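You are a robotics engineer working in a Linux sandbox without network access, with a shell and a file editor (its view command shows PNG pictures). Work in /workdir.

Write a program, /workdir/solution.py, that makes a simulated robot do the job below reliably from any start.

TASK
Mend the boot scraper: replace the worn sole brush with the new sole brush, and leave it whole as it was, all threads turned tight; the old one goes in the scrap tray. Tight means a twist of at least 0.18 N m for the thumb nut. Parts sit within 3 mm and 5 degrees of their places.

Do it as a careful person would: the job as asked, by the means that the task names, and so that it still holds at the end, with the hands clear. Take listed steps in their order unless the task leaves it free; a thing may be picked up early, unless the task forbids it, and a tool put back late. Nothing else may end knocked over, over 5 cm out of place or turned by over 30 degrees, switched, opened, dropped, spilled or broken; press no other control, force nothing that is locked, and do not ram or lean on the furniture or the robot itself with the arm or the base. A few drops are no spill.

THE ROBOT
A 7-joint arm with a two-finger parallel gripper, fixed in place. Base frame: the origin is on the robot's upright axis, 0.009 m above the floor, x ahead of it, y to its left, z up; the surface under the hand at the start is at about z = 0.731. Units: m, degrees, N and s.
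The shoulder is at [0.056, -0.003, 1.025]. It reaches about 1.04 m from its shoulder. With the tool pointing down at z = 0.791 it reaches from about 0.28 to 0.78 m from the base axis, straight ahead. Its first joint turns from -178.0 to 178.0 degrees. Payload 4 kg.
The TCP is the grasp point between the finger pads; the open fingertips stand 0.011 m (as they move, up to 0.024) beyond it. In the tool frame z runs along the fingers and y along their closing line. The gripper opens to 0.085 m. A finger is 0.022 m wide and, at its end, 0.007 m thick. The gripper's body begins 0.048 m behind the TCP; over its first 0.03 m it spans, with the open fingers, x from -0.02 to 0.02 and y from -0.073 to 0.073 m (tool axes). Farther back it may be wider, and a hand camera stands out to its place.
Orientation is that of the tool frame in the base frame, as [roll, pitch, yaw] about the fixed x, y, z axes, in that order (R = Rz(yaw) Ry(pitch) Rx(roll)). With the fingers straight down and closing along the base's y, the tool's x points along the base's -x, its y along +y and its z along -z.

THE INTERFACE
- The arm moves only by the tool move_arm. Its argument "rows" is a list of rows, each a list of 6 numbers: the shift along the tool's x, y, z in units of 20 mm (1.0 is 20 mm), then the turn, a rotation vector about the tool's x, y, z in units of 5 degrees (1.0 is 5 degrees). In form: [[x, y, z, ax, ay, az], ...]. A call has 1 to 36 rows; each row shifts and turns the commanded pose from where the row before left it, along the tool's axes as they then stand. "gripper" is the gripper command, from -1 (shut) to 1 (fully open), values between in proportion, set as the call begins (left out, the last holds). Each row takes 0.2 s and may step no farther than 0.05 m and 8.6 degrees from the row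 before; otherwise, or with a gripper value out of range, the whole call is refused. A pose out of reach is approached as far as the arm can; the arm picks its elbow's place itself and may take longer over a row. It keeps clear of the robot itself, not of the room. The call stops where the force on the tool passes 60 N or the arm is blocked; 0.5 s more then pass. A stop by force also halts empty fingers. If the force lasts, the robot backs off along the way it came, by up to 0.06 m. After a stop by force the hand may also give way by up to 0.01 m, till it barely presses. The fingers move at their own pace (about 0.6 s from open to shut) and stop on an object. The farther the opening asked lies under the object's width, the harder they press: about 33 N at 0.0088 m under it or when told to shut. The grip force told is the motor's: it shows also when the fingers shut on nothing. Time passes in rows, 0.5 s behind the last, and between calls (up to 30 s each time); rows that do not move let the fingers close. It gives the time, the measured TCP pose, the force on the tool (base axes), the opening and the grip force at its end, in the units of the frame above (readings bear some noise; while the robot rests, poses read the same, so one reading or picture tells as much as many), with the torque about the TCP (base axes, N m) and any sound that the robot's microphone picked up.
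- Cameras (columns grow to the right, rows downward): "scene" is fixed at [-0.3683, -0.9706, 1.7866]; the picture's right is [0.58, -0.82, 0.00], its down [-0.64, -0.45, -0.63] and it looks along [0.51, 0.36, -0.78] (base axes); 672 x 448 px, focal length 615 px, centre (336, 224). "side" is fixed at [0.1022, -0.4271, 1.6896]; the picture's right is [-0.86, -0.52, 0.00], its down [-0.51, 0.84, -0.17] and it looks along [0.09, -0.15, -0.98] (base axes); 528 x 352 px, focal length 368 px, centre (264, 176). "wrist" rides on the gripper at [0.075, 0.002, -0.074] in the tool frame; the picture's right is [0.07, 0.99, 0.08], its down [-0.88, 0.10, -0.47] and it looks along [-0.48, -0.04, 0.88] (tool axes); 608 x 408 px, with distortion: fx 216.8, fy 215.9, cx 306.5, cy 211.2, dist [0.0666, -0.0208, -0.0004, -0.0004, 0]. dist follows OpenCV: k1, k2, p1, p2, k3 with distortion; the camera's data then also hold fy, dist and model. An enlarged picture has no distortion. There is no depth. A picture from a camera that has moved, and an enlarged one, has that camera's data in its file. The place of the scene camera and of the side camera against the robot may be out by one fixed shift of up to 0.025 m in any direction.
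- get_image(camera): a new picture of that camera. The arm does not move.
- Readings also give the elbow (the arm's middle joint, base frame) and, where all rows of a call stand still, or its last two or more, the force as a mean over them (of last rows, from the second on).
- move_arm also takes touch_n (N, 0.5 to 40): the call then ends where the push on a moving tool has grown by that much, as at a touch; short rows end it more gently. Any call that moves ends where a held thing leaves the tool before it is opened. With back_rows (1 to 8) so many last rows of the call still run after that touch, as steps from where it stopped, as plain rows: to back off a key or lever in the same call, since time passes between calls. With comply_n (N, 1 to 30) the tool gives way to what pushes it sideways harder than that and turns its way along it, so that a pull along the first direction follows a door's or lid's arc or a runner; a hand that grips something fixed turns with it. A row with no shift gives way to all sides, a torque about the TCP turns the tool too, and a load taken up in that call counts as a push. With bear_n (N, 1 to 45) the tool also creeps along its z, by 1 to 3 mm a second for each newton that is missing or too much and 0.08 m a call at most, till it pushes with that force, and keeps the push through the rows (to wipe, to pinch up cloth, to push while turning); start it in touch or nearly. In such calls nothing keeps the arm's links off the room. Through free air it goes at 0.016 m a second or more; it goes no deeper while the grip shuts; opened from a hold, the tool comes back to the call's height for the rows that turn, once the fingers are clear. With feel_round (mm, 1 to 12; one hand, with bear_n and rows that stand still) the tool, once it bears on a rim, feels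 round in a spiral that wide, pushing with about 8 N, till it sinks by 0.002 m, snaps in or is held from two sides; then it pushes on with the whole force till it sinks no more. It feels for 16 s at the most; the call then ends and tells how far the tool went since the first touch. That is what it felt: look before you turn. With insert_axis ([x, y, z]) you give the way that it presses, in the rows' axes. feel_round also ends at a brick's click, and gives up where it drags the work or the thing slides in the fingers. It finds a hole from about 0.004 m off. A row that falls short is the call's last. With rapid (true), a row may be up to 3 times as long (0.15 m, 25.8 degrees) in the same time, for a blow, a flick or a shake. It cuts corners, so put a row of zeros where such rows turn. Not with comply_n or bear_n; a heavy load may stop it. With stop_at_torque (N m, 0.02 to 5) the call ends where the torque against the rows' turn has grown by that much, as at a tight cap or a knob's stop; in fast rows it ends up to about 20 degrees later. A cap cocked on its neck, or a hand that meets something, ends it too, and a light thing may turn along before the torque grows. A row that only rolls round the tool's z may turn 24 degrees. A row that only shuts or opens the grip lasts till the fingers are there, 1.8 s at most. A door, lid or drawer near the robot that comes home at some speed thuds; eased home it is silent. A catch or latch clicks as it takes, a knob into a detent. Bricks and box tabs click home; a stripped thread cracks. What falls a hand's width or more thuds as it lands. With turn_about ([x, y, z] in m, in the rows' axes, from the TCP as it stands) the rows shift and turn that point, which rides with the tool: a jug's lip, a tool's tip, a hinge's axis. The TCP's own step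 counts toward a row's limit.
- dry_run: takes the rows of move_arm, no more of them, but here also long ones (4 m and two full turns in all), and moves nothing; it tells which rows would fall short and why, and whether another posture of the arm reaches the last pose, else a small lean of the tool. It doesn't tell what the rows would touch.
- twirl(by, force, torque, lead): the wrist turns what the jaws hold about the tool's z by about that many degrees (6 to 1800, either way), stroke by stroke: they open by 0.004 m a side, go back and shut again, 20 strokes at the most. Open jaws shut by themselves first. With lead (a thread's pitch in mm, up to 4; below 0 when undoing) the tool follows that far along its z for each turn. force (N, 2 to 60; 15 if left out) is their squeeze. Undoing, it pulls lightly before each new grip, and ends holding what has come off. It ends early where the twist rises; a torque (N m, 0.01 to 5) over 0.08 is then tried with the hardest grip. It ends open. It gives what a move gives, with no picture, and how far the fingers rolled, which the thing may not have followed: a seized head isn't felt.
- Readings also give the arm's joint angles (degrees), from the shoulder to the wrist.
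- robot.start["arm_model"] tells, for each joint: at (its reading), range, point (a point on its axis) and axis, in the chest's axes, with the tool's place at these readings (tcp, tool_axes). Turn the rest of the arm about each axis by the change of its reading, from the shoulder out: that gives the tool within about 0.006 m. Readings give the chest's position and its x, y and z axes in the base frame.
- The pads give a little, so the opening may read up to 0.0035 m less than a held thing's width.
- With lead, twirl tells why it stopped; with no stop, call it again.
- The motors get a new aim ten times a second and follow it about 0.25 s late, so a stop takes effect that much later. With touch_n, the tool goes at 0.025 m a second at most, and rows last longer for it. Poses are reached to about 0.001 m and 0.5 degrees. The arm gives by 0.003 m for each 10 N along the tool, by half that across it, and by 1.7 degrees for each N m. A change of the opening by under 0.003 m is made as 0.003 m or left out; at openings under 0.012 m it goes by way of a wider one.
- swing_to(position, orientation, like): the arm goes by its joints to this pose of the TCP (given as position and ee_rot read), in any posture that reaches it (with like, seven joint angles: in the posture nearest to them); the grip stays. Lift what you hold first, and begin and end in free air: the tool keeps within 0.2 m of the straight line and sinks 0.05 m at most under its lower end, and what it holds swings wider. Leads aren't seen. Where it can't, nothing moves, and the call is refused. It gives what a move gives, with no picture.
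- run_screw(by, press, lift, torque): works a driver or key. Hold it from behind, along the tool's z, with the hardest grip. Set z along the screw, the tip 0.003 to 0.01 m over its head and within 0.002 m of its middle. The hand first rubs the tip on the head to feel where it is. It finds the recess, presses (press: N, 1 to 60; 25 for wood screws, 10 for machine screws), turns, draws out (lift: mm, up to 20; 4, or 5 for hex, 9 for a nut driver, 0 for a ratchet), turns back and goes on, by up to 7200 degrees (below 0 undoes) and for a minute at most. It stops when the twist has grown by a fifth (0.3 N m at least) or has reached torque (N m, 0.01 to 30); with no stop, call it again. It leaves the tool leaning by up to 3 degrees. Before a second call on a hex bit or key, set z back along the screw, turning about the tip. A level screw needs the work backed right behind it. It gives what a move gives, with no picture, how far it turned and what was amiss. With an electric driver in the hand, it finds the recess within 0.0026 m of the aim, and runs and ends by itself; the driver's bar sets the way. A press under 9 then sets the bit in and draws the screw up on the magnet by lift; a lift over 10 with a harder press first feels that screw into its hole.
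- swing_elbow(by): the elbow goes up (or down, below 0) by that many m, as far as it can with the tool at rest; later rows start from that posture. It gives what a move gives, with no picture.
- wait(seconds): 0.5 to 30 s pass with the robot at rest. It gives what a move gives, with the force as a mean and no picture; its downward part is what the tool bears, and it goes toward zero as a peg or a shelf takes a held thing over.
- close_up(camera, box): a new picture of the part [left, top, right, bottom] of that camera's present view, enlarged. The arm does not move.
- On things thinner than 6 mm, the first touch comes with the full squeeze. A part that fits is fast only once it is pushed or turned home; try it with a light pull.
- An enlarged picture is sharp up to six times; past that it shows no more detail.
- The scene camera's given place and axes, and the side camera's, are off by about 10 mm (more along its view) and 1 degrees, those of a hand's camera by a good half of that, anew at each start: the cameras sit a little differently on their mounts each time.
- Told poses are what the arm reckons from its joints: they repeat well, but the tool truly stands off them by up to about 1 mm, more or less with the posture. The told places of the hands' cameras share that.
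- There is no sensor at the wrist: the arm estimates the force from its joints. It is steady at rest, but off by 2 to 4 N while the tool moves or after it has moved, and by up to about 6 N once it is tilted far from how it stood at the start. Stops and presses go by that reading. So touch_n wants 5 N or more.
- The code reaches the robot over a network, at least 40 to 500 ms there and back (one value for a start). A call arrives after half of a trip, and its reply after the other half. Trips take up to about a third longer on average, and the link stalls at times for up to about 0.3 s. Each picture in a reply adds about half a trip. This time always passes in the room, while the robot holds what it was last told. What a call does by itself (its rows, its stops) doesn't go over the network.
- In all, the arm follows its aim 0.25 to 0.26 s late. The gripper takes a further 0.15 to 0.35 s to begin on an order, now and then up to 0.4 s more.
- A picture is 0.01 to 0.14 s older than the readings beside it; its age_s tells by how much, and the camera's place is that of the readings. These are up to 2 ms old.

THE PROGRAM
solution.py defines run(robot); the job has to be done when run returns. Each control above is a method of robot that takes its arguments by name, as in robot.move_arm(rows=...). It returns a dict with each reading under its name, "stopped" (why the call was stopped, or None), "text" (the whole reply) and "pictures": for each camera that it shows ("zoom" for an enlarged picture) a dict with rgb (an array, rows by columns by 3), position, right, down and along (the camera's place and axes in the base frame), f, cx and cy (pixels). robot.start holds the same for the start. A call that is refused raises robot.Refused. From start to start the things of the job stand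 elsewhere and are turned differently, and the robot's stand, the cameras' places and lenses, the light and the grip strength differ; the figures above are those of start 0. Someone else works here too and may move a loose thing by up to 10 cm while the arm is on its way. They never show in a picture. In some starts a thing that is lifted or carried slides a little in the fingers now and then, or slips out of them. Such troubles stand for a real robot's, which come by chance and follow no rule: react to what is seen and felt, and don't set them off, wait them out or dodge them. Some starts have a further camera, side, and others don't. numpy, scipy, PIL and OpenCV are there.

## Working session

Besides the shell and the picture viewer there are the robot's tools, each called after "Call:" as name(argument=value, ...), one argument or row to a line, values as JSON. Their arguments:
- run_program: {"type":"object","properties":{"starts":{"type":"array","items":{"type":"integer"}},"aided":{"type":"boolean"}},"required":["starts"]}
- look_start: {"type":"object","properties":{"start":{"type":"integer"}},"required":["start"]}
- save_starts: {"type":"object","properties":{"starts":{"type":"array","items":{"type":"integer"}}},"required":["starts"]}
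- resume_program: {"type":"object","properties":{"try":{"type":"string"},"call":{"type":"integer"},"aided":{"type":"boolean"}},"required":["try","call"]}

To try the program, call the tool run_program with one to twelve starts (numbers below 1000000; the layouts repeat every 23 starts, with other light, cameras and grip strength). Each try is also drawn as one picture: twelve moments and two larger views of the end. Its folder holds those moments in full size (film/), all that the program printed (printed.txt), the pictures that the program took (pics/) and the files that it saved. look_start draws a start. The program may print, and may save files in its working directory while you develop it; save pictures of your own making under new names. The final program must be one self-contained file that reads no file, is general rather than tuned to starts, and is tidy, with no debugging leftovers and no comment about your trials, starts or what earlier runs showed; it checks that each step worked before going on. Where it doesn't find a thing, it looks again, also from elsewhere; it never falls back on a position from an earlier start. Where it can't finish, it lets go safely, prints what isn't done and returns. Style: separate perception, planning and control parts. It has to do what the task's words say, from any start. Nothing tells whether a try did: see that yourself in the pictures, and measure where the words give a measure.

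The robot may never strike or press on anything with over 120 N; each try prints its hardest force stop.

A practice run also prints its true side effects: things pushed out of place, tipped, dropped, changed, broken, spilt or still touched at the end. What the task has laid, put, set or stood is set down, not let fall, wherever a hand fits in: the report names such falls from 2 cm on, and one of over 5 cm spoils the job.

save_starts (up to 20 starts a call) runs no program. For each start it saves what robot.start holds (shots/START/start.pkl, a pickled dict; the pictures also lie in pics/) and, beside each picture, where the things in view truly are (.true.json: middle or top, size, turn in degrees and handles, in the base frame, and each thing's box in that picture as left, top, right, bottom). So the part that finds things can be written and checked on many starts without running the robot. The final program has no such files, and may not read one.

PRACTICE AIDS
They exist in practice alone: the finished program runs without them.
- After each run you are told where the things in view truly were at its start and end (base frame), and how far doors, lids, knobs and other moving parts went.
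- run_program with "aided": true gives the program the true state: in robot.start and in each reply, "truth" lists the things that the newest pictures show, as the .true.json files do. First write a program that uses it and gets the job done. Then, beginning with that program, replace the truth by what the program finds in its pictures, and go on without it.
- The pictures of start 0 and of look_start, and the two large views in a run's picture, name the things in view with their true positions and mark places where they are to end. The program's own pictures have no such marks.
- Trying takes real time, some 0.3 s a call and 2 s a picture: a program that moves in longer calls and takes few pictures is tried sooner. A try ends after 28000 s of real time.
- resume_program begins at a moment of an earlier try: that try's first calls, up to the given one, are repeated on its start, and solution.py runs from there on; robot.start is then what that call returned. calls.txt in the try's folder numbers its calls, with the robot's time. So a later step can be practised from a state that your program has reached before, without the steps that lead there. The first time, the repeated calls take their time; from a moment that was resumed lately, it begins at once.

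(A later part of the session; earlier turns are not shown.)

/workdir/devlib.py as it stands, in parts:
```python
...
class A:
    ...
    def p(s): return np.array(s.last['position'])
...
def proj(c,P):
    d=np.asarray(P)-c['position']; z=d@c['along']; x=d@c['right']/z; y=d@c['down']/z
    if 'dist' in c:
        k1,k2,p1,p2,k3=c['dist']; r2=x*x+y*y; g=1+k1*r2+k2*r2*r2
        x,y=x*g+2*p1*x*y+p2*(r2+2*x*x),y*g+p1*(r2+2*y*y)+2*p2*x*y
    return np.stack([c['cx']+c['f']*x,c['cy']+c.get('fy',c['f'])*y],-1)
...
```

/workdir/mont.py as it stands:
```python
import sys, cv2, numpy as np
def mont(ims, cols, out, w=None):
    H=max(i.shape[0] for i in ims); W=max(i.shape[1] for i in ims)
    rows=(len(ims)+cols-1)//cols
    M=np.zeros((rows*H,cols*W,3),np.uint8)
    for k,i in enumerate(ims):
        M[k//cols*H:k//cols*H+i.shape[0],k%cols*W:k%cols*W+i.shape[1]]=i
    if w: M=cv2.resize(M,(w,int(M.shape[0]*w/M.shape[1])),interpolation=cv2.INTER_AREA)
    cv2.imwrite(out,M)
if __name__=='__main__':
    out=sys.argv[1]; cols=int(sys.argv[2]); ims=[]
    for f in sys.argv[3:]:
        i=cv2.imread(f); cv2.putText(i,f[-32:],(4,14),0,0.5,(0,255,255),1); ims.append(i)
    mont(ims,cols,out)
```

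Call:
resume_program(
  try="runs/004_start0",
  call=64,
  aided=true,
)

```text
start 0: the program ran to its end; ended at 734 s after 53 calls; force stops 0; side effects: scraper nut is still touched; picture: runs/006_start0/film.png
truly, at the start (base frame, m): boot scraper middle [0.25, -0.543, 0.779], turned -135.0 degrees; new sole brush middle [0.142, -0.757, 0.752], turned 45.0 degrees; thumb nut middle [0.179, -0.474, 0.766], turned -135.0 degrees; thumb nut middle [0.32, -0.612, 0.768], turned -117.0 degrees; worn sole brush middle [0.25, -0.543, 0.76], turned -135.0 degrees; scrap tray top [0.361, -0.362, 0.735], turned -131.0 degrees; scrap tray middle [0.361, -0.362, 0.745], turned -131.0 degrees; long stud middle [0.469, -0.134, 0.754], turned -146.0 degrees; short stud middle [0.506, -0.109, 0.752], turned -146.0 degrees
truly, at the end (base frame, m): boot scraper middle [0.249, -0.542, 0.779], turned -134.0 degrees; new sole brush middle [0.142, -0.757, 0.752], turned 45.0 degrees; thumb nut middle [0.179, -0.473, 0.766], turned 17.0 degrees; thumb nut middle [0.368, -0.57, 0.749], turned 150.0 degrees; worn sole brush middle [0.25, -0.542, 0.76], turned -134.0 degrees; scrap tray top [0.361, -0.362, 0.735], turned -131.0 degrees; scrap tray middle [0.361, -0.362, 0.745], turned -131.0 degrees; nozzle middle [0.036, -0.791, 0.77], turned -77.0 degrees; drip cup middle [-0.072, -0.797, 0.739], turned -125.0 degrees; leaflet middle [0.521, -0.729, 0.859], turned -119.0 degrees; long stud middle [0.469, -0.134, 0.754], turned -146.0 degrees
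 None []
   >> ['mean force: [0.43, 0.83, 0.83]', "joints allow a turn about the tool's z of: [180.0, -270.0]"] ['mean force', "joints allow a turn about the tool's z of"]
      1deg wall 258.2 [([0.179, -0.473, 0.766], 18.0, 0, [0.756, 0.776])] [([0.249, -0.542, 0.779], -134.0)]
1deg t 725.6 [0.1797, -0.4736, 0.7882] [-179.9, -0.1, -124.3] F [0.3, 0.5, 0.2] M [-0.31, -0.08, 0.42] w 0.0276 33.0 j [-59.6, 44.0, 25.9, 97.9, -25.9, 43.9, -26.3] None []
   >> ['mean force: [0.62, 0.61, 0.55]', "joints allow a turn about the tool's z of: [180.0, -270.0]"] ['mean force', "joints allow a turn about the tool's z of"]
      1deg wall 261.7 [([0.179, -0.473, 0.766], 17.0, 0, [0.756, 0.776])] [([0.249, -0.542, 0.779], -134.0)]
1deg t 727.6 [0.1798, -0.4735, 0.7882] [-179.9, -0.1, -125.0] F [0.7, 1.5, 1.2] M [-0.11, 0.06, 0.14] w 0.0276 32.6 j [-59.5, 44.0, 26.1, 97.9, -26.1, 44.0, -26.9] None []
   >> ['mean force: [0.71, 0.7, 0.44]', "joints allow a turn about the tool's z of: [180.0, -280.0]"] ['mean force', "joints allow a turn about the tool's z of"]
      1deg wall 265.3 [([0.179, -0.473, 0.766], 17.0, 0, [0.756, 0.776])] [([0.249, -0.542, 0.779], -134.0)]
1deg t 729.5 [0.1798, -0.4735, 0.7882] [-179.9, -0.1, -126.3] F [0.0, 2.0, 2.1] M [-0.25, -0.04, 0.05] w 0.0276 32.7 j [-59.3, 44.1, 26.4, 97.9, -26.4, 44.1, -27.8] None []
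   >> ['mean force: [0.25, 1.1, 0.92]', "joints allow a turn about the tool's z of: [180.0, -280.0]"] ['mean force', "joints allow a turn about the tool's z of"]
      1deg wall 268.8 [([0.179, -0.473, 0.766], 17.0, 0, [0.756, 0.776])] [([0.249, -0.542, 0.779], -134.0)]
1deg t 731.4 [0.1798, -0.4733, 0.7882] [-179.8, -0.1, -127.1] F [0.8, 1.1, 0.9] M [0.06, 0.17, 0.23] w 0.0276 33.2 j [-59.2, 44.1, 26.6, 97.9, -26.6, 44.1, -28.5] None []
   >> ['mean force: [0.18, 1.23, 0.83]', "joints allow a turn about the tool's z of: [180.0, -280.0]"] ['mean force', "joints allow a turn about the tool's z of"]
      1deg wall 272.0 [([0.179, -0.473, 0.766], 17.0, 0, [0.756, 0.776])] [([0.249, -0.542, 0.779], -134.0)]
1deg t 733.4 [0.1799, -0.4733, 0.7882] [-179.8, -0.1, -128.1] F [0.3, 0.2, 0.6] M [0.03, 0.13, 0.42] w 0.0276 32.3 j [-59.0, 44.2, 26.8, 98.0, -26.9, 44.1, -29.2] None []
   >> ['mean force: [-0.03, 0.95, 0.88]', "joints allow a turn about the tool's z of: [170.0, -280.0]"] ['mean force', "joints allow a turn about the tool's z of"]
      1deg wall 275.5 [([0.179, -0.473, 0.766], 17.0, 0, [0.756, 0.776])] [([0.249, -0.542, 0.779], -134.0)]
```

```bash
cd /workdir; D=$(ls -d runs/* | tail -1); cat $D/printed.txt | sed 's/ j \[[^]]*\]//; s/"joints allow[^"]*"//g' | grep -v '>> \[\] \[\]' | cut -c1-330 | head -54
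```

```text
go [ 0.2213 -0.4224  0.9083] t 468.1 [0.221, -0.4223, 0.9069] [-179.7, -0.2, -44.0] F [-1.0, 0.0, -0.4] M [0.06, -0.22, 0.02] w 0.0424 0.0 None []
go [ 0.2213 -0.4224  0.7983] t 469.7 [0.2205, -0.4223, 0.7983] [179.9, 0.3, -44.3] F [0.0, -0.9, 1.1] M [0.08, 0.04, 0.1] w 0.0424 0.1 None []
go [ 0.2213 -0.4224  0.7693] t 471.7 [0.221, -0.4226, 0.7692] [179.8, -0.1, -43.8] F [0.2, -1.8, 1.4] M [0.28, -0.01, 0.09] w 0.0424 0.0 None []
grip t 473.5 [0.2211, -0.4227, 0.7696] [179.8, -0.1, -43.8] F [0.2, -1.8, 1.6] M [0.26, 0.01, 0.09] w 0.028 32.6 None []
      gripped wall 6.3 [([0.22, -0.422, 0.749], 134.0, 0, [0.739, 0.758])] [([0.25, -0.542, 0.779], -134.0)]
go [ 0.2211 -0.4227  0.8056] t 475.1 [0.2213, -0.423, 0.8059] [-179.8, 0.0, -43.8] F [-1.6, -0.2, -0.1] M [-0.02, -0.28, -0.04] w 0.028 33.0 None []
      lifted wall 8.2 [([0.221, -0.422, 0.784], 134.0, 1, [0.775, 0.794])] [([0.25, -0.542, 0.779], -134.0)]
go [ 0.1785 -0.4737  0.8059] t 479.9 [0.1784, -0.4732, 0.8056] [-179.8, -0.1, 99.8] F [-1.0, 1.4, 0.5] M [-0.15, -0.14, 0.04] w 0.028 33.0 None []
go [ 0.1785 -0.4737  0.8056] t 480.8 [0.1784, -0.4733, 0.8056] [-179.8, -0.1, 99.8] F [-0.8, 0.1, 0.2] M [0.04, -0.11, 0.02] w 0.028 32.9 None []
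      above wall 13.4 [([0.178, -0.473, 0.785], -82.0, 0, [0.775, 0.795])] [([0.25, -0.542, 0.779], -134.0)]
go [ 0.1784 -0.4733  0.7856] t 484.1 [0.1792, -0.4739, 0.7965] [179.6, 0.4, 100.2] F [-0.8, -1.8, -1.5] M [0.25, -0.29, 0.0] w 0.028 32.7 stopped in row 11: the force on the tool changed by as much as was asked; the commanded pose now lies on the row's line, as far along as the tool got []
      touch wall 17.0 [([0.179, -0.473, 0.774], -79.0, 0, [0.764, 0.784])] [([0.249, -0.542, 0.779], -134.0)]
bear t 485.9 [0.1793, -0.4739, 0.7964] [179.9, 0.2, 100.3] F [0.2, 0.3, 7.1] M [0.3, -0.25, -0.02] w 0.028 32.7 None []
   >> ['mean force: [0.13, -0.31, 5.03]', ] ['mean force', ]
      bear wall 19.7 [([0.179, -0.473, 0.774], -79.0, 0, [0.764, 0.784])] [([0.249, -0.542, 0.779], -134.0)]
turn t 488.8 [0.1791, -0.474, 0.7961] [179.7, -0.1, 30.2] F [1.0, -1.9, 4.3] M [0.17, -0.07, 0.1] w 0.028 32.8 None []
      turn wall 24.5 [([0.179, -0.473, 0.774], -149.0, 0, [0.764, 0.783])] [([0.249, -0.542, 0.779], -134.0)]
turn t 491.8 [0.1793, -0.4741, 0.7958] [-180.0, -0.2, -39.8] F [-0.8, 0.2, 5.4] M [-0.04, -0.16, -0.05] w 0.028 32.6 None []
      turn wall 28.8 [([0.179, -0.473, 0.773], 141.0, 0, [0.764, 0.783])] [([0.249, -0.542, 0.779], -134.0)]
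turn t 495.2 [0.1794, -0.4741, 0.7955] [-179.8, 0.0, -109.6] F [1.9, 0.9, 4.3] M [0.06, -0.16, 0.11] w 0.028 33.1 None []
      turn wall 33.9 [([0.179, -0.473, 0.773], 71.0, 0, [0.764, 0.783])] [([0.249, -0.542, 0.779], -134.0)]
turn t 498.2 [0.1795, -0.4742, 0.7954] [-179.9, 0.1, -179.5] F [2.0, -0.7, 4.9] M [0.19, -0.08, -0.03] w 0.028 32.6 None []
      turn wall 38.0 [([0.179, -0.473, 0.773], 1.0, 0, [0.763, 0.783])] [([0.249, -0.542, 0.779], -134.0)]
pull t 500.9 [0.1795, -0.4742, 0.7954] [-179.9, 0.1, -179.9] F [2.6, -3.4, -2.1] M [0.22, -0.03, -0.03] w 0.028 32.9 None []
      pull wall 41.4 [([0.179, -0.473, 0.773], 1.0, 0, [0.763, 0.783])] [([0.249, -0.542, 0.779], -134.0)]
bear t 502.6 [0.1794, -0.4742, 0.7954] [-179.9, 0.1, -179.9] F [2.1, -1.6, 3.8] M [0.28, -0.04, -0.04] w 0.028 32.7 None []
   >> ['mean force: [2.16, -2.0, 2.03]', ] ['mean force', ]
      bear wall 44.0 [([0.179, -0.473, 0.773], 1.0, 0, [0.763, 0.783])] [([0.249, -0.542, 0.779], -134.0)]
twirl t 564.6 [0.1793, -0.4744, 0.7928] [-179.9, 0.4, 79.8] F [0.8, -0.7, 0.5] M [0.06, 0.12, 0.05] w 0.042 0.0 None []
   >> ['mean force: [0.69, -0.62, 0.59]', 'fingers rolled: 820.0', 'strokes: 6'] ['mean force', 'fingers rolled', 'strokes']
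      twirl wall 98.6 [([0.179, -0.473, 0.77], -99.0, 0, [0.761, 0.78])] [([0.249, -0.542, 0.779], -134.0)]
twirl t 624.5 [0.1791, -0.474, 0.7905] [180.0, -0.3, 79.3] F [-2.4, 0.2, -0.1] M [-0.03, -0.38, 0.09] w 0.042 0.2 None []
   >> ['mean force: [-2.46, 0.17, -0.24]', 'fingers rolled: 720.0', 'strokes: 5'] ['mean force', 'fingers rolled', 'strokes']
      twirl wall 153.6 [([0.179, -0.473, 0.768], -100.0, 0, [0.758, 0.778])] [([0.249, -0.542, 0.779], -134.0)]
twirl t 689.9 [0.1794, -0.474, 0.7882] [179.9, -0.2, -109.7] F [-0.1, -0.5, 0.9] M [0.15, -0.04, 0.07] w 0.0424 0.0 the twist at the wrist rose to the torque asked for []
   >> ['mean force: [-0.04, -0.43, 1.03]', 'fingers rolled: 604.0', 'strokes: 6', 'stopped: the twist at the wrist rose to the torque asked for'] ['mean force', 'fingers rolled', 'strokes']
      twirl wall 216.1 [([0.179, -0.473, 0.766], 25.0, 0, [0.756, 0.776])] [([0.249, -0.542, 0.779], -134.0)]
twirl t 714.7 [0.1796, -0.4737, 0.7884] [-180.0, -0.1, -120.8] F [0.8, 0.7, 0.5] M [-0.07, 0.07, 0.09] w 0.0416 0.0 the twist at the wrist rose to the torque asked for []
   >> ['mean force: [0.84, 0.6, 0.43]', 'fingers rolled: 60.0', 'strokes: 4', 'stopped: the twist at the wrist rose to the torque asked for'] ['mean force', 'fingers rolled', 'strokes']
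      twirl wall 243.3 [([0.179, -0.473, 0.766], 19.0, 0, [0.756, 0.776])] [([0.249, -0.542, 0.779], -134.0)]
grip t 717.0 [0.1796, -0.4737, 0.7884] [180.0, -0.1, -120.6] F [1.1, 0.9, 1.8] M [0.12, 0.24, 0.11] w 0.0272 32.7 None []
grip t 718.3 [0.1796, -0.4737, 0.7883] [180.0, -0.1, -120.5] F [0.3, 1.0, 0.5] M [-0.24, -0.15, 0.26] w 0.0272 32.7 None []
1deg t 719.9 [0.1797, -0.4736, 0.7883] [180.0, -0.1, -121.0] F [0.2, 1.2, 0.7] M [-0.26, -0.16, 0.37] w 0.0272 32.6 None []
   >> ['mean force: [0.49, 0.71, 1.01]', ] ['mean force', ]
      1deg wall 250.8 [([0.179, -0.473, 0.766], 18.0, 0, [0.756, 0.776])] [([0.249, -0.542, 0.779], -134.0)]
1deg t 721.8 [0.1797, -0.4736, 0.7883] [180.0, -0.1, -122.1] F [0.3, 0.8, 0.5] M [-0.27, -0.08, 0.41] w 0.0276 32.4 None []
   >> ['mean force: [0.51, 0.91, 0.87]', ] ['mean force', ]
      1deg wall 254.4 [([0.179, -0.473, 0.766], 18.0, 0, [0.756, 0.776])] [([0.249, -0.542, 0.779], -134.0)]
1deg t 723.7 [0.1797, -0.4735, 0.7883] [-179.9, -0.1, -123.0] F [0.9, 0.8, 1.0] M [0.09, 0.24, 0.32] w 0.0276 32.2 None []
   >> ['mean force: [0.43, 0.83, 0.83]', ] ['mean force', ]
      1deg wall 258.2 [([0.179, -0.473, 0.766], 18.0, 0, [0.756, 0.776])] [([0.249, -0.542, 0.779], -134.0)]
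1deg t 725.6 [0.1797, -0.4736, 0.7882] [-179.9, -0.1, -124.3] F [0.3, 0.5, 0.2] M [-0.31, -0.08, 0.42] w 0.0276 33.0 None []
   >> ['mean force: [0.62, 0.61, 0.55]', ] ['mean force', ]
      1deg wall 261.7 [([0.179, -0.473, 0.766], 17.0, 0, [0.756, 0.776])] [([0.249, -0.542, 0.779], -134.0)]
```

Call:
save_starts(
  starts=[23,30,33,35,46,53,56,58,101,202,303,404,505,606,707,808,909,1010,2011,3012],
)

```text
shots/23: start.pkl, pics/000_scene.true.json, pics/000_wrist.true.json, pics/000_side.true.json
shots/30: start.pkl, pics/000_scene.true.json, pics/000_wrist.true.json, pics/000_side.true.json
shots/33: start.pkl, pics/000_scene.true.json, pics/000_wrist.true.json, pics/000_side.true.json
shots/35: start.pkl, pics/000_scene.true.json, pics/000_wrist.true.json, pics/000_side.true.json
shots/46: start.pkl, pics/000_scene.true.json, pics/000_wrist.true.json, pics/000_side.true.json
shots/53: start.pkl, pics/000_scene.true.json, pics/000_wrist.true.json, pics/000_side.true.json
shots/56: start.pkl, pics/000_scene.true.json, pics/000_wrist.true.json, pics/000_side.true.json
shots/58: start.pkl, pics/000_scene.true.json, pics/000_wrist.true.json, pics/000_side.true.json
shots/101: start.pkl, pics/000_scene.true.json, pics/000_wrist.true.json, pics/000_side.true.json
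shots/202: start.pkl, pics/000_scene.true.json, pics/000_wrist.true.json, pics/000_side.true.json
shots/303: start.pkl, pics/000_scene.true.json, pics/000_wrist.true.json, pics/000_side.true.json
shots/404: start.pkl, pics/000_scene.true.json, pics/000_wrist.true.json, pics/000_side.true.json
shots/505: start.pkl, pics/000_scene.true.json, pics/000_wrist.true.json, pics/000_side.true.json
shots/606: start.pkl, pics/000_scene.true.json, pics/000_wrist.true.json, pics/000_side.true.json
shots/707: start.pkl, pics/000_scene.true.json, pics/000_wrist.true.json, pics/000_side.true.json
shots/808: start.pkl, pics/000_scene.true.json, pics/000_wrist.true.json, pics/000_side.true.json
shots/909: start.pkl, pics/000_scene.true.json, pics/000_wrist.true.json, pics/000_side.true.json
shots/1010: start.pkl, pics/000_scene.true.json, pics/000_wrist.true.json, pics/000_side.true.json
shots/2011: start.pkl, pics/000_scene.true.json, pics/000_wrist.true.json, pics/000_side.true.json
shots/3012: start.pkl, pics/000_scene.true.json, pics/000_wrist.true.json, pics/000_side.true.json
```

```bash
cd /workdir; cat > data.py <<'E'
import pickle, json, glob, numpy as np
def starts(): return sorted(int(p.split('/')[-1]) for p in glob.glob('shots/*'))
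def load(s):
    st=pickle.load(open(f'shots/{s}/start.pkl','rb'))
    T=json.load(open(f'shots/{s}/pics/000_scene.true.json'))['things']
    return st,T
def get(T,n): return [t for t in T if t['name']==n and 'centre' in t]
E
python3 - <<'E'
from data import *
from devlib import proj
import cv2
for s in starts():
    st,T=load(s)
    sc=get(T,'boot scraper')[0]; nb=get(T,'new sole brush')
    if s>22: print(s,s%23,list(st['pictures']),sc['centre'],sc['yaw'],sc['size'],[(n['centre'],n['yaw'],n['tilt']) for n in nb],[n['yaw'] for n in get(T,'thumb nut')])
print()
def col(c,t,pts):
    a=np.radians(t['yaw']); R=np.array([[np.cos(a),-np.sin(a),0],[np.sin(a),np.cos(a),0],[0,0,1]])
    P=np.array(pts)@R.T+[t['centre'][0],t['centre'][1],t['foot_top_z'][0]]
    q=proj(c,P); b=t.get('box')
    if b is None: return None
    S=np.array(t['size']); C=np.array([[i,j,k] for i in(-.5,.5) for j in (-.5,.5) for k in (-.5,.5)])*S@R.T+t['centre']
    return q
for s in starts()[:30]:
    st,T=load(s); c=st['pictures']['wrist']
    R=__import__('scipy.spatial.transform',fromlist=['x']).Rotation.from_euler('xyz',st['ee_rot'],degrees=True).as_matrix()
    print(s,np.round(R.T@(c['position']-st['position']),3),np.round(R.T@c['along'],2),np.round(R.T@c['right'],2),c['f'],c['dist'][:2],c['model'])
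E
```

```text
23 0 ['scene', 'wrist', 'side'] [0.249, -0.543, 0.779] -135.0 [0.202, 0.251, 0.096] [([0.142, -0.757, 0.752], 45.0, 0)] [-135.0, -117.0]
30 7 ['scene', 'wrist', 'side'] [0.256, -0.642, 0.791] -156.0 [0.204, 0.253, 0.097] [([0.05, -0.705, 0.764], -126.0, 0)] [82.0, -156.0]
33 10 ['scene', 'wrist', 'side'] [0.514, -0.496, 0.776] -72.0 [0.194, 0.24, 0.092] [([0.472, -0.733, 0.75], -88.0, 0)] [143.0, 104.0]
35 12 ['scene', 'wrist', 'side'] [0.197, -0.65, 0.781] -139.0 [0.206, 0.256, 0.098] [([-0.015, -0.709, 0.753], -128.0, 0)] [-139.0, -67.0]
46 0 ['scene', 'wrist', 'side'] [0.249, -0.543, 0.779] -135.0 [0.202, 0.251, 0.096] [([0.142, -0.757, 0.752], 45.0, 0)] [-135.0, -117.0]
53 7 ['scene', 'wrist', 'side'] [0.256, -0.642, 0.791] -156.0 [0.204, 0.253, 0.097] [([0.05, -0.705, 0.764], -126.0, 0)] [82.0, -156.0]
56 10 ['scene', 'wrist', 'side'] [0.514, -0.496, 0.776] -72.0 [0.194, 0.24, 0.092] [([0.472, -0.733, 0.75], -88.0, 0)] [143.0, 104.0]
58 12 ['scene', 'wrist', 'side'] [0.197, -0.65, 0.781] -139.0 [0.206, 0.256, 0.098] [([-0.015, -0.709, 0.753], -128.0, 0)] [-139.0, -67.0]
101 9 ['scene', 'wrist', 'side'] [0.137, -0.597, 0.781] -155.0 [0.204, 0.253, 0.097] [([-0.008, -0.727, 0.754], 38.0, 0)] [-155.0, -155.0]
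202 18 ['scene', 'wrist', 'side'] [0.537, -0.429, 0.792] -95.0 [0.196, 0.242, 0.093] [([0.417, -0.615, 0.766], -88.0, 0)] [-95.0, -95.0]
303 4 ['scene', 'wrist', 'side'] [0.293, -0.591, 0.787] -127.0 [0.198, 0.245, 0.094] [([0.23, -0.776, 0.761], 47.0, 0)] [18.0, 142.0]
404 13 ['scene', 'wrist', 'side'] [0.32, 0.47, 0.793] -38.0 [0.196, 0.243, 0.093] [([0.612, 0.406, 0.767], -46.0, 0)] [92.0, -38.0]
505 22 ['scene', 'wrist', 'side'] [0.519, -0.342, 0.781] -94.0 [0.209, 0.259, 0.1] [([0.486, -0.549, 0.753], 95.0, 0)] [-151.0, -9.0]
606 8 ['scene', 'wrist', 'side'] [0.154, -0.596, 0.783] -123.0 [0.206, 0.255, 0.098] [([0.056, -0.791, 0.756], -129.0, 0)] [133.0, 120.0]
707 17 ['scene', 'wrist', 'side'] [0.54, -0.365, 0.782] -114.0 [0.202, 0.251, 0.096] [([0.506, -0.565, 0.755], -109.0, 0)] [-148.0, 131.0]
808 3 ['scene', 'wrist', 'side'] [0.289, -0.597, 0.794] -120.0 [0.199, 0.246, 0.095] [([0.145, -0.723, 0.767], -138.0, 0)] [43.0, -19.0]
909 12 ['scene', 'wrist', 'side'] [0.197, -0.65, 0.781] -139.0 [0.206, 0.256, 0.098] [([-0.015, -0.709, 0.753], -128.0, 0)] [-139.0, -67.0]
1010 21 ['scene', 'wrist', 'side'] [0.366, 0.523, 0.788] 7.0 [0.208, 0.258, 0.099] [([0.549, 0.53, 0.76], 10.0, 0)] [-17.0, 7.0]
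2011 10 ['scene', 'wrist', 'side'] [0.514, -0.496, 0.776] -72.0 [0.194, 0.24, 0.092] [([0.472, -0.733, 0.75], -88.0, 0)] [143.0, 104.0]
3012 22 ['scene', 'wrist', 'side'] [0.519, -0.342, 0.781] -94.0 [0.209, 0.259, 0.1] [([0.486, -0.549, 0.753], 95.0, 0)] [-151.0, -9.0]

0 [ 0.076  0.002 -0.075] [-0.48 -0.04  0.88] [0.07 0.99 0.08] 216.8 [ 0.0666 -0.0208] radial
1 [ 0.083 -0.003 -0.077] [-0.42 -0.05  0.9 ] [0.04 1.   0.08] 207.0 [ 0.0601 -0.0146] radial
2 [ 0.079  0.006 -0.073] [-0.37  0.03  0.93] [-0.03  1.   -0.04] 244.4 [ 0.003  -0.0064] radial
3 [ 0.081 -0.    -0.077] [-0.5   0.04  0.87] [ 0.05  1.   -0.02] 241.6 [ 0.0635 -0.0122] radial
4 [ 0.082  0.005 -0.072] [-0.43 -0.03  0.9 ] [-0.07  1.    0.  ] 197.7 [0.0388 0.009 ] radial
5 [ 0.082  0.    -0.073] [-0.45  0.04  0.89] [ 0.04  1.   -0.03] 273.7 [ 0.0005 -0.0095] radial
6 [ 0.081 -0.001 -0.08 ] [-0.42  0.03  0.91] [ 0.06  1.   -0.  ] 253.6 [ 0.0173 -0.0138] radial
7 [ 0.075  0.005 -0.074] [-0.45  0.04  0.89] [ 0.05  1.   -0.02] 220.7 [ 0.033  -0.0089] radial
8 [ 0.081  0.001 -0.079] [-0.43 -0.05  0.9 ] [-0.06  1.    0.03] 216.8 [ 0.0653 -0.0181] radial
9 [ 0.085  0.001 -0.08 ] [-0.4  -0.04  0.92] [-0.04  1.    0.02] 201.1 [ 0.0695 -0.0187] radial
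10 [ 0.077 -0.005 -0.075] [-0.37 -0.01  0.93] [-0.07  1.   -0.01] 199.2 [0.0054 0.0071] radial
11 [ 0.084  0.004 -0.078] [-0.35  0.03  0.93] [ 0.    1.   -0.04] 225.8 [ 0.0401 -0.0153] radial
12 [ 0.083  0.002 -0.074] [-0.43 -0.03  0.9 ] [-0.06  1.    0.  ] 224.2 [ 0.0599 -0.0098] radial
13 [ 0.079 -0.006 -0.08 ] [-0.47 -0.04  0.88] [-0.08  1.    0.  ] 236.2 [ 0.0653 -0.025 ] radial
14 [ 0.078  0.006 -0.075] [-0.43  0.02  0.9 ] [ 0.01  1.   -0.02] 243.5 [ 0.0583 -0.0154] radial
15 [ 0.076 -0.002 -0.075] [-0.45  0.01  0.89] [-0.08  1.   -0.05] 245.2 [0.0083 0.0035] radial
16 [ 0.082 -0.    -0.073] [-0.41  0.05  0.91] [ 0.07  1.   -0.03] 257.0 [ 0.0684 -0.0234] radial
17 [ 0.085  0.005 -0.076] [-0.42  0.03  0.91] [ 0.05  1.   -0.01] 213.8 [-0.0088  0.0185] radial
18 [ 0.081  0.004 -0.078] [-0.41 -0.01  0.91] [0.09 0.99 0.05] 208.1 [ 0.0102 -0.0037] radial
19 [ 0.083 -0.004 -0.077] [-0.5  -0.04  0.87] [-0.02  1.    0.04] 220.2 [ 0.0432 -0.0061] radial
20 [ 0.077 -0.001 -0.079] [-0.47 -0.05  0.88] [0.03 1.   0.07] 205.1 [0.0367 0.0001] radial
21 [ 0.083  0.001 -0.076] [-0.49  0.03  0.87] [ 0.01  1.   -0.03] 218.2 [ 0.0058 -0.0009] radial
22 [ 0.078 -0.001 -0.076] [-0.36  0.02  0.93] [-0.02  1.   -0.03] 207.2 [ 0.0679 -0.0176] radial
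23 [ 0.08  -0.001 -0.073] [-0.49 -0.04  0.87] [-0.09  1.   -0.  ] 233.9 [ 0.0399 -0.0123] radial
30 [ 0.082 -0.002 -0.078] [-0.5   0.04  0.86] [-0.03  1.   -0.06] 215.9 [ 0.069 -0.015] radial
33 [ 0.079 -0.002 -0.074] [-0.41  0.05  0.91] [ 0.05  1.   -0.03] 250.8 [ 0.019  -0.0045] radial
35 [ 0.079 -0.002 -0.079] [-0.5   0.04  0.86] [-0.    1.   -0.05] 210.2 [0.0284 0.0005] radial
46 [ 0.084 -0.001 -0.076] [-0.39 -0.02  0.92] [0.04 1.   0.03] 232.1 [ 0.0501 -0.0036] radial
53 [ 0.084  0.001 -0.079] [-0.43  0.05  0.9 ] [ 0.02  1.   -0.05] 252.5 [ 0.0273 -0.0206] radial
56 [ 0.081 -0.001 -0.074] [-0.45  0.07  0.89] [ 0.1   0.99 -0.02] 238.3 [-0.0036  0.0003] radial
```

```bash
cd /workdir; mkdir -p src; cat > src/a_head.py <<'E'
"""Mend the boot scraper: swap its worn sole brush for the new one.

Parts: geometry, perception, planning, control, and the job that uses them.
Lengths are in metres and angles in radians unless a name says degrees.
"""
from dataclasses import dataclass, replace

import cv2
import numpy as np
from scipy.optimize import least_squares
from scipy.spatial.transform import Rotation

# ---------------------------------------------------------------------------
# Geometry
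# ---------------------------------------------------------------------------

# Shapes at scale 1; the scale of the set at hand is measured. In a thing's own
# frame x runs along its length, y across it and z up from its foot.
PLATE_HALF = np.array([0.130, 0.105])
PLATE_THICK = 0.008
WALL_HALF_LENGTH = 0.057
WALL_INNER = 0.058
WALL_HEIGHT = 0.100
STUD_X = 0.1025
STUD_RADIUS = 0.004
STUD_TIP_RADIUS = 0.0029
STUD_TOP = 0.0355
THREAD_PITCH = 0.00125
BRUSH_HALF = np.array([0.120, 0.026])
WOOD_THICK = 0.018
BRISTLE_HALF = np.array([0.064, 0.023])
BRUSH_HEIGHT = 0.044
BORE_RADIUS = 0.0047
NUT_RADIUS = 0.0145
NUT_FACE_RADIUS = 0.013
NUT_HEIGHT = 0.020
TRAY_HALF = np.array([0.145, 0.0525])
TRAY_HEIGHT = 0.028
TRAY_FLOOR = 0.004
USUAL_SCALE = 0.96
USUAL_TABLE_Z = 0.74

UP = np.array([0.0, 0.0, 1.0])


def turn(vector):
    return Rotation.from_rotvec(np.asarray(vector, float)).as_matrix()


def turn_vector(matrix):
    return Rotation.from_matrix(matrix).as_rotvec()


def wrap(angle):
    return (angle + np.pi) % (2 * np.pi) - np.pi


def unit(vectors):
    return vectors / np.maximum(np.linalg.norm(vectors, axis=-1, keepdims=True), 1e-12)


@dataclass(frozen=True)
class Pose:
    """A rigid frame: its origin and, as columns, its axes."""
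    p: np.ndarray
    R: np.ndarray

    @staticmethod
    def level(x, y, z, yaw):
        return Pose(np.array([x, y, z], float), turn(yaw * UP))

    @property
    def yaw(self):
        return float(np.arctan2(self.R[1, 0], self.R[0, 0]))

    @property
    def inverse(self):
        return Pose(-self.R.T @ self.p, self.R.T)

    def __mul__(self, other):
        return Pose(self.p + self.R @ other.p, self.R @ other.R)

    def at(self, points):
        return np.asarray(points, float) @ self.R.T + self.p

    def local(self, points):
        return (np.asarray(points, float) - self.p) @ self.R

    def shifted(self, shift):
        return Pose(self.p + shift, self.R)

    def at_height(self, z):
        return self.shifted((z - self.p[2]) * UP)

    def nudged(self, twist):
        """This frame after a shift and a turn (six numbers) in its own axes."""
        return self * Pose(np.asarray(twist[:3], float), turn(twist[3:]))


IDENTITY = Pose(np.zeros(3), np.eye(3))

E
cat > /tmp/view.py <<'E'
class View:
    def __init__(self, picture, mount=IDENTITY):
        self.rgb = np.asarray(picture["rgb"], np.uint8)
        axes = np.column_stack([picture[k] for k in ("right", "down", "along")])
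        self.told = Pose(np.array(picture["position"], float), turn(turn_vector(axes)))
        self.pose = self.told * mount
        self.focal = np.array([picture["f"], picture.get("fy", picture["f"])], float)
        self.centre = np.array([picture["cx"], picture["cy"]], float)-0.5
        self.dist = np.array(picture.get("dist", np.zeros(5)), float)
        self.size = np.array(self.rgb.shape[1::-1])
    def project(self, points):
        q=self.pose.local(points); z=np.maximum(q[...,2],1e-3); x,y=q[...,0]/z,q[...,1]/z
        k1,k2,p1,p2,k3=self.dist; r2=np.minimum(x*x+y*y,3.0); g=1+r2*(k1+r2*(k2+r2*k3))
        return np.stack([x*g+2*p1*x*y+p2*(r2+2*x*x),y*g+p1*(r2+2*y*y)+2*p2*x*y],-1)*self.focal+self.centre
E
cat src/a_head.py /tmp/view.py > t0.py; python3 - <<'E'
from t0 import *
from data import *
from mont import mont
# pixel convention of zooms
import pickle
L=pickle.load(open('runs/003_start0/log.pkl','rb'))
print([ {k:v for k,v in L[i][1]['pictures']['zoom'].items() if k in('f','cx','cy')} for i in (1,2,3)], 'side 367.9 264 176 boxes [80,0,280,130],[170,115,350,235]; scene [265,200,445,320]')
out={k:[] for k in ('plate','tray','bristle','wood','table')}
for s in starts():
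    st,_=load(s)
    for cam in ('scene','side','wrist'):
        T=json.load(open(f'shots/{s}/pics/000_{cam}.true.json'))['things']
        v=View(st['pictures'][cam]); im=cv2.GaussianBlur(v.rgb.astype(np.float32),(0,0),1.0)+4
        rg=np.log(im[...,0]/im[...,1]); bg=np.log(im[...,2]/im[...,1]); lum=im.mean(2)
        m=(lum>np.percentile(lum,50))&(np.hypot(rg,bg)<0.45); ref=np.median(rg[m]),np.median(bg[m])
        for name,key,pts in(('boot scraper','plate',[[i*.06,j*.1,.008] for i in(-1,1) for j in(-1,1)]),('scrap tray','tray',[[0,j*.05,.004] for j in(-2,-1,0,1,2)]),('new sole brush','bristle',[[0,j*.01,.04] for j in range(-4,5)]),('new sole brush','wood',[[i*.01,j*.085,.017] for i in(-1,1) for j in(-1,1)]),('new sole brush','table',[[i*.05,j*.1,0] for i in(-1,1) for j in(-1,0,1)])):
            for t in get(T,name):
                if 'box' not in t: continue
                P=Pose.level(*t['centre'][:2],t['foot_top_z'][0],np.radians(t['yaw']))
                C=v.project(P.at(np.array([[i,j,k] for i in(-.5,.5) for j in (-.5,.5) for k in (0,1)])*t['size']))
                b=np.array(t['box']).reshape(2,2)
                if (b[0]<0).any() or (b[1]>v.size).any(): continue
                d=b.mean(0)-(C.min(0)+C.max(0))/2
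                q=np.round(v.project(P.at(pts))+d).astype(int); q=np.clip(q,0,v.size-1)
                out[key].append((np.median(rg[q[:,1],q[:,0]])-ref[0],np.median(bg[q[:,1],q[:,0]])-ref[1],np.median(lum[q[:,1],q[:,0]])/np.median(lum[m])))
for k,v in out.items(): print(k,len(v),np.round(np.percentile(v,[2,10,50,90,98],axis=0).T,2).tolist())
E
```

```text
[{'f': 971.2, 'cx': 485.8, 'cy': 464.6}, {'f': 1079.2, 'cx': 275.7, 'cy': 178.9}, {'f': 2297.6, 'cx': 265.1, 'cy': 89.6}] side 367.9 264 176 boxes [80,0,280,130],[170,115,350,235]; scene [265,200,445,320]
plate 116 [[-0.38, -0.34, -0.28, -0.16, -0.01], [-0.18, -0.16, -0.11, -0.06, -0.01], [0.45, 0.47, 0.54, 0.62, 0.71]]
tray 75 [[0.13, 0.66, 0.75, 0.87, 0.93], [-0.3, -0.22, -0.07, 0.08, 0.14], [0.58, 0.61, 0.67, 0.76, 0.84]]
bristle 111 [[0.13, 0.19, 0.23, 0.29, 0.31], [-1.16, -1.06, -0.83, -0.65, -0.47], [0.39, 0.44, 0.51, 0.58, 0.63]]
wood 111 [[0.16, 0.19, 0.23, 0.26, 0.28], [-0.76, -0.55, -0.36, -0.28, -0.23], [0.58, 0.67, 0.86, 0.97, 1.04]]
table 111 [[-0.05, -0.03, -0.0, 0.14, 0.23], [-0.28, -0.2, 0.0, 0.02, 0.06], [0.67, 0.83, 0.96, 1.08, 1.16]]
```

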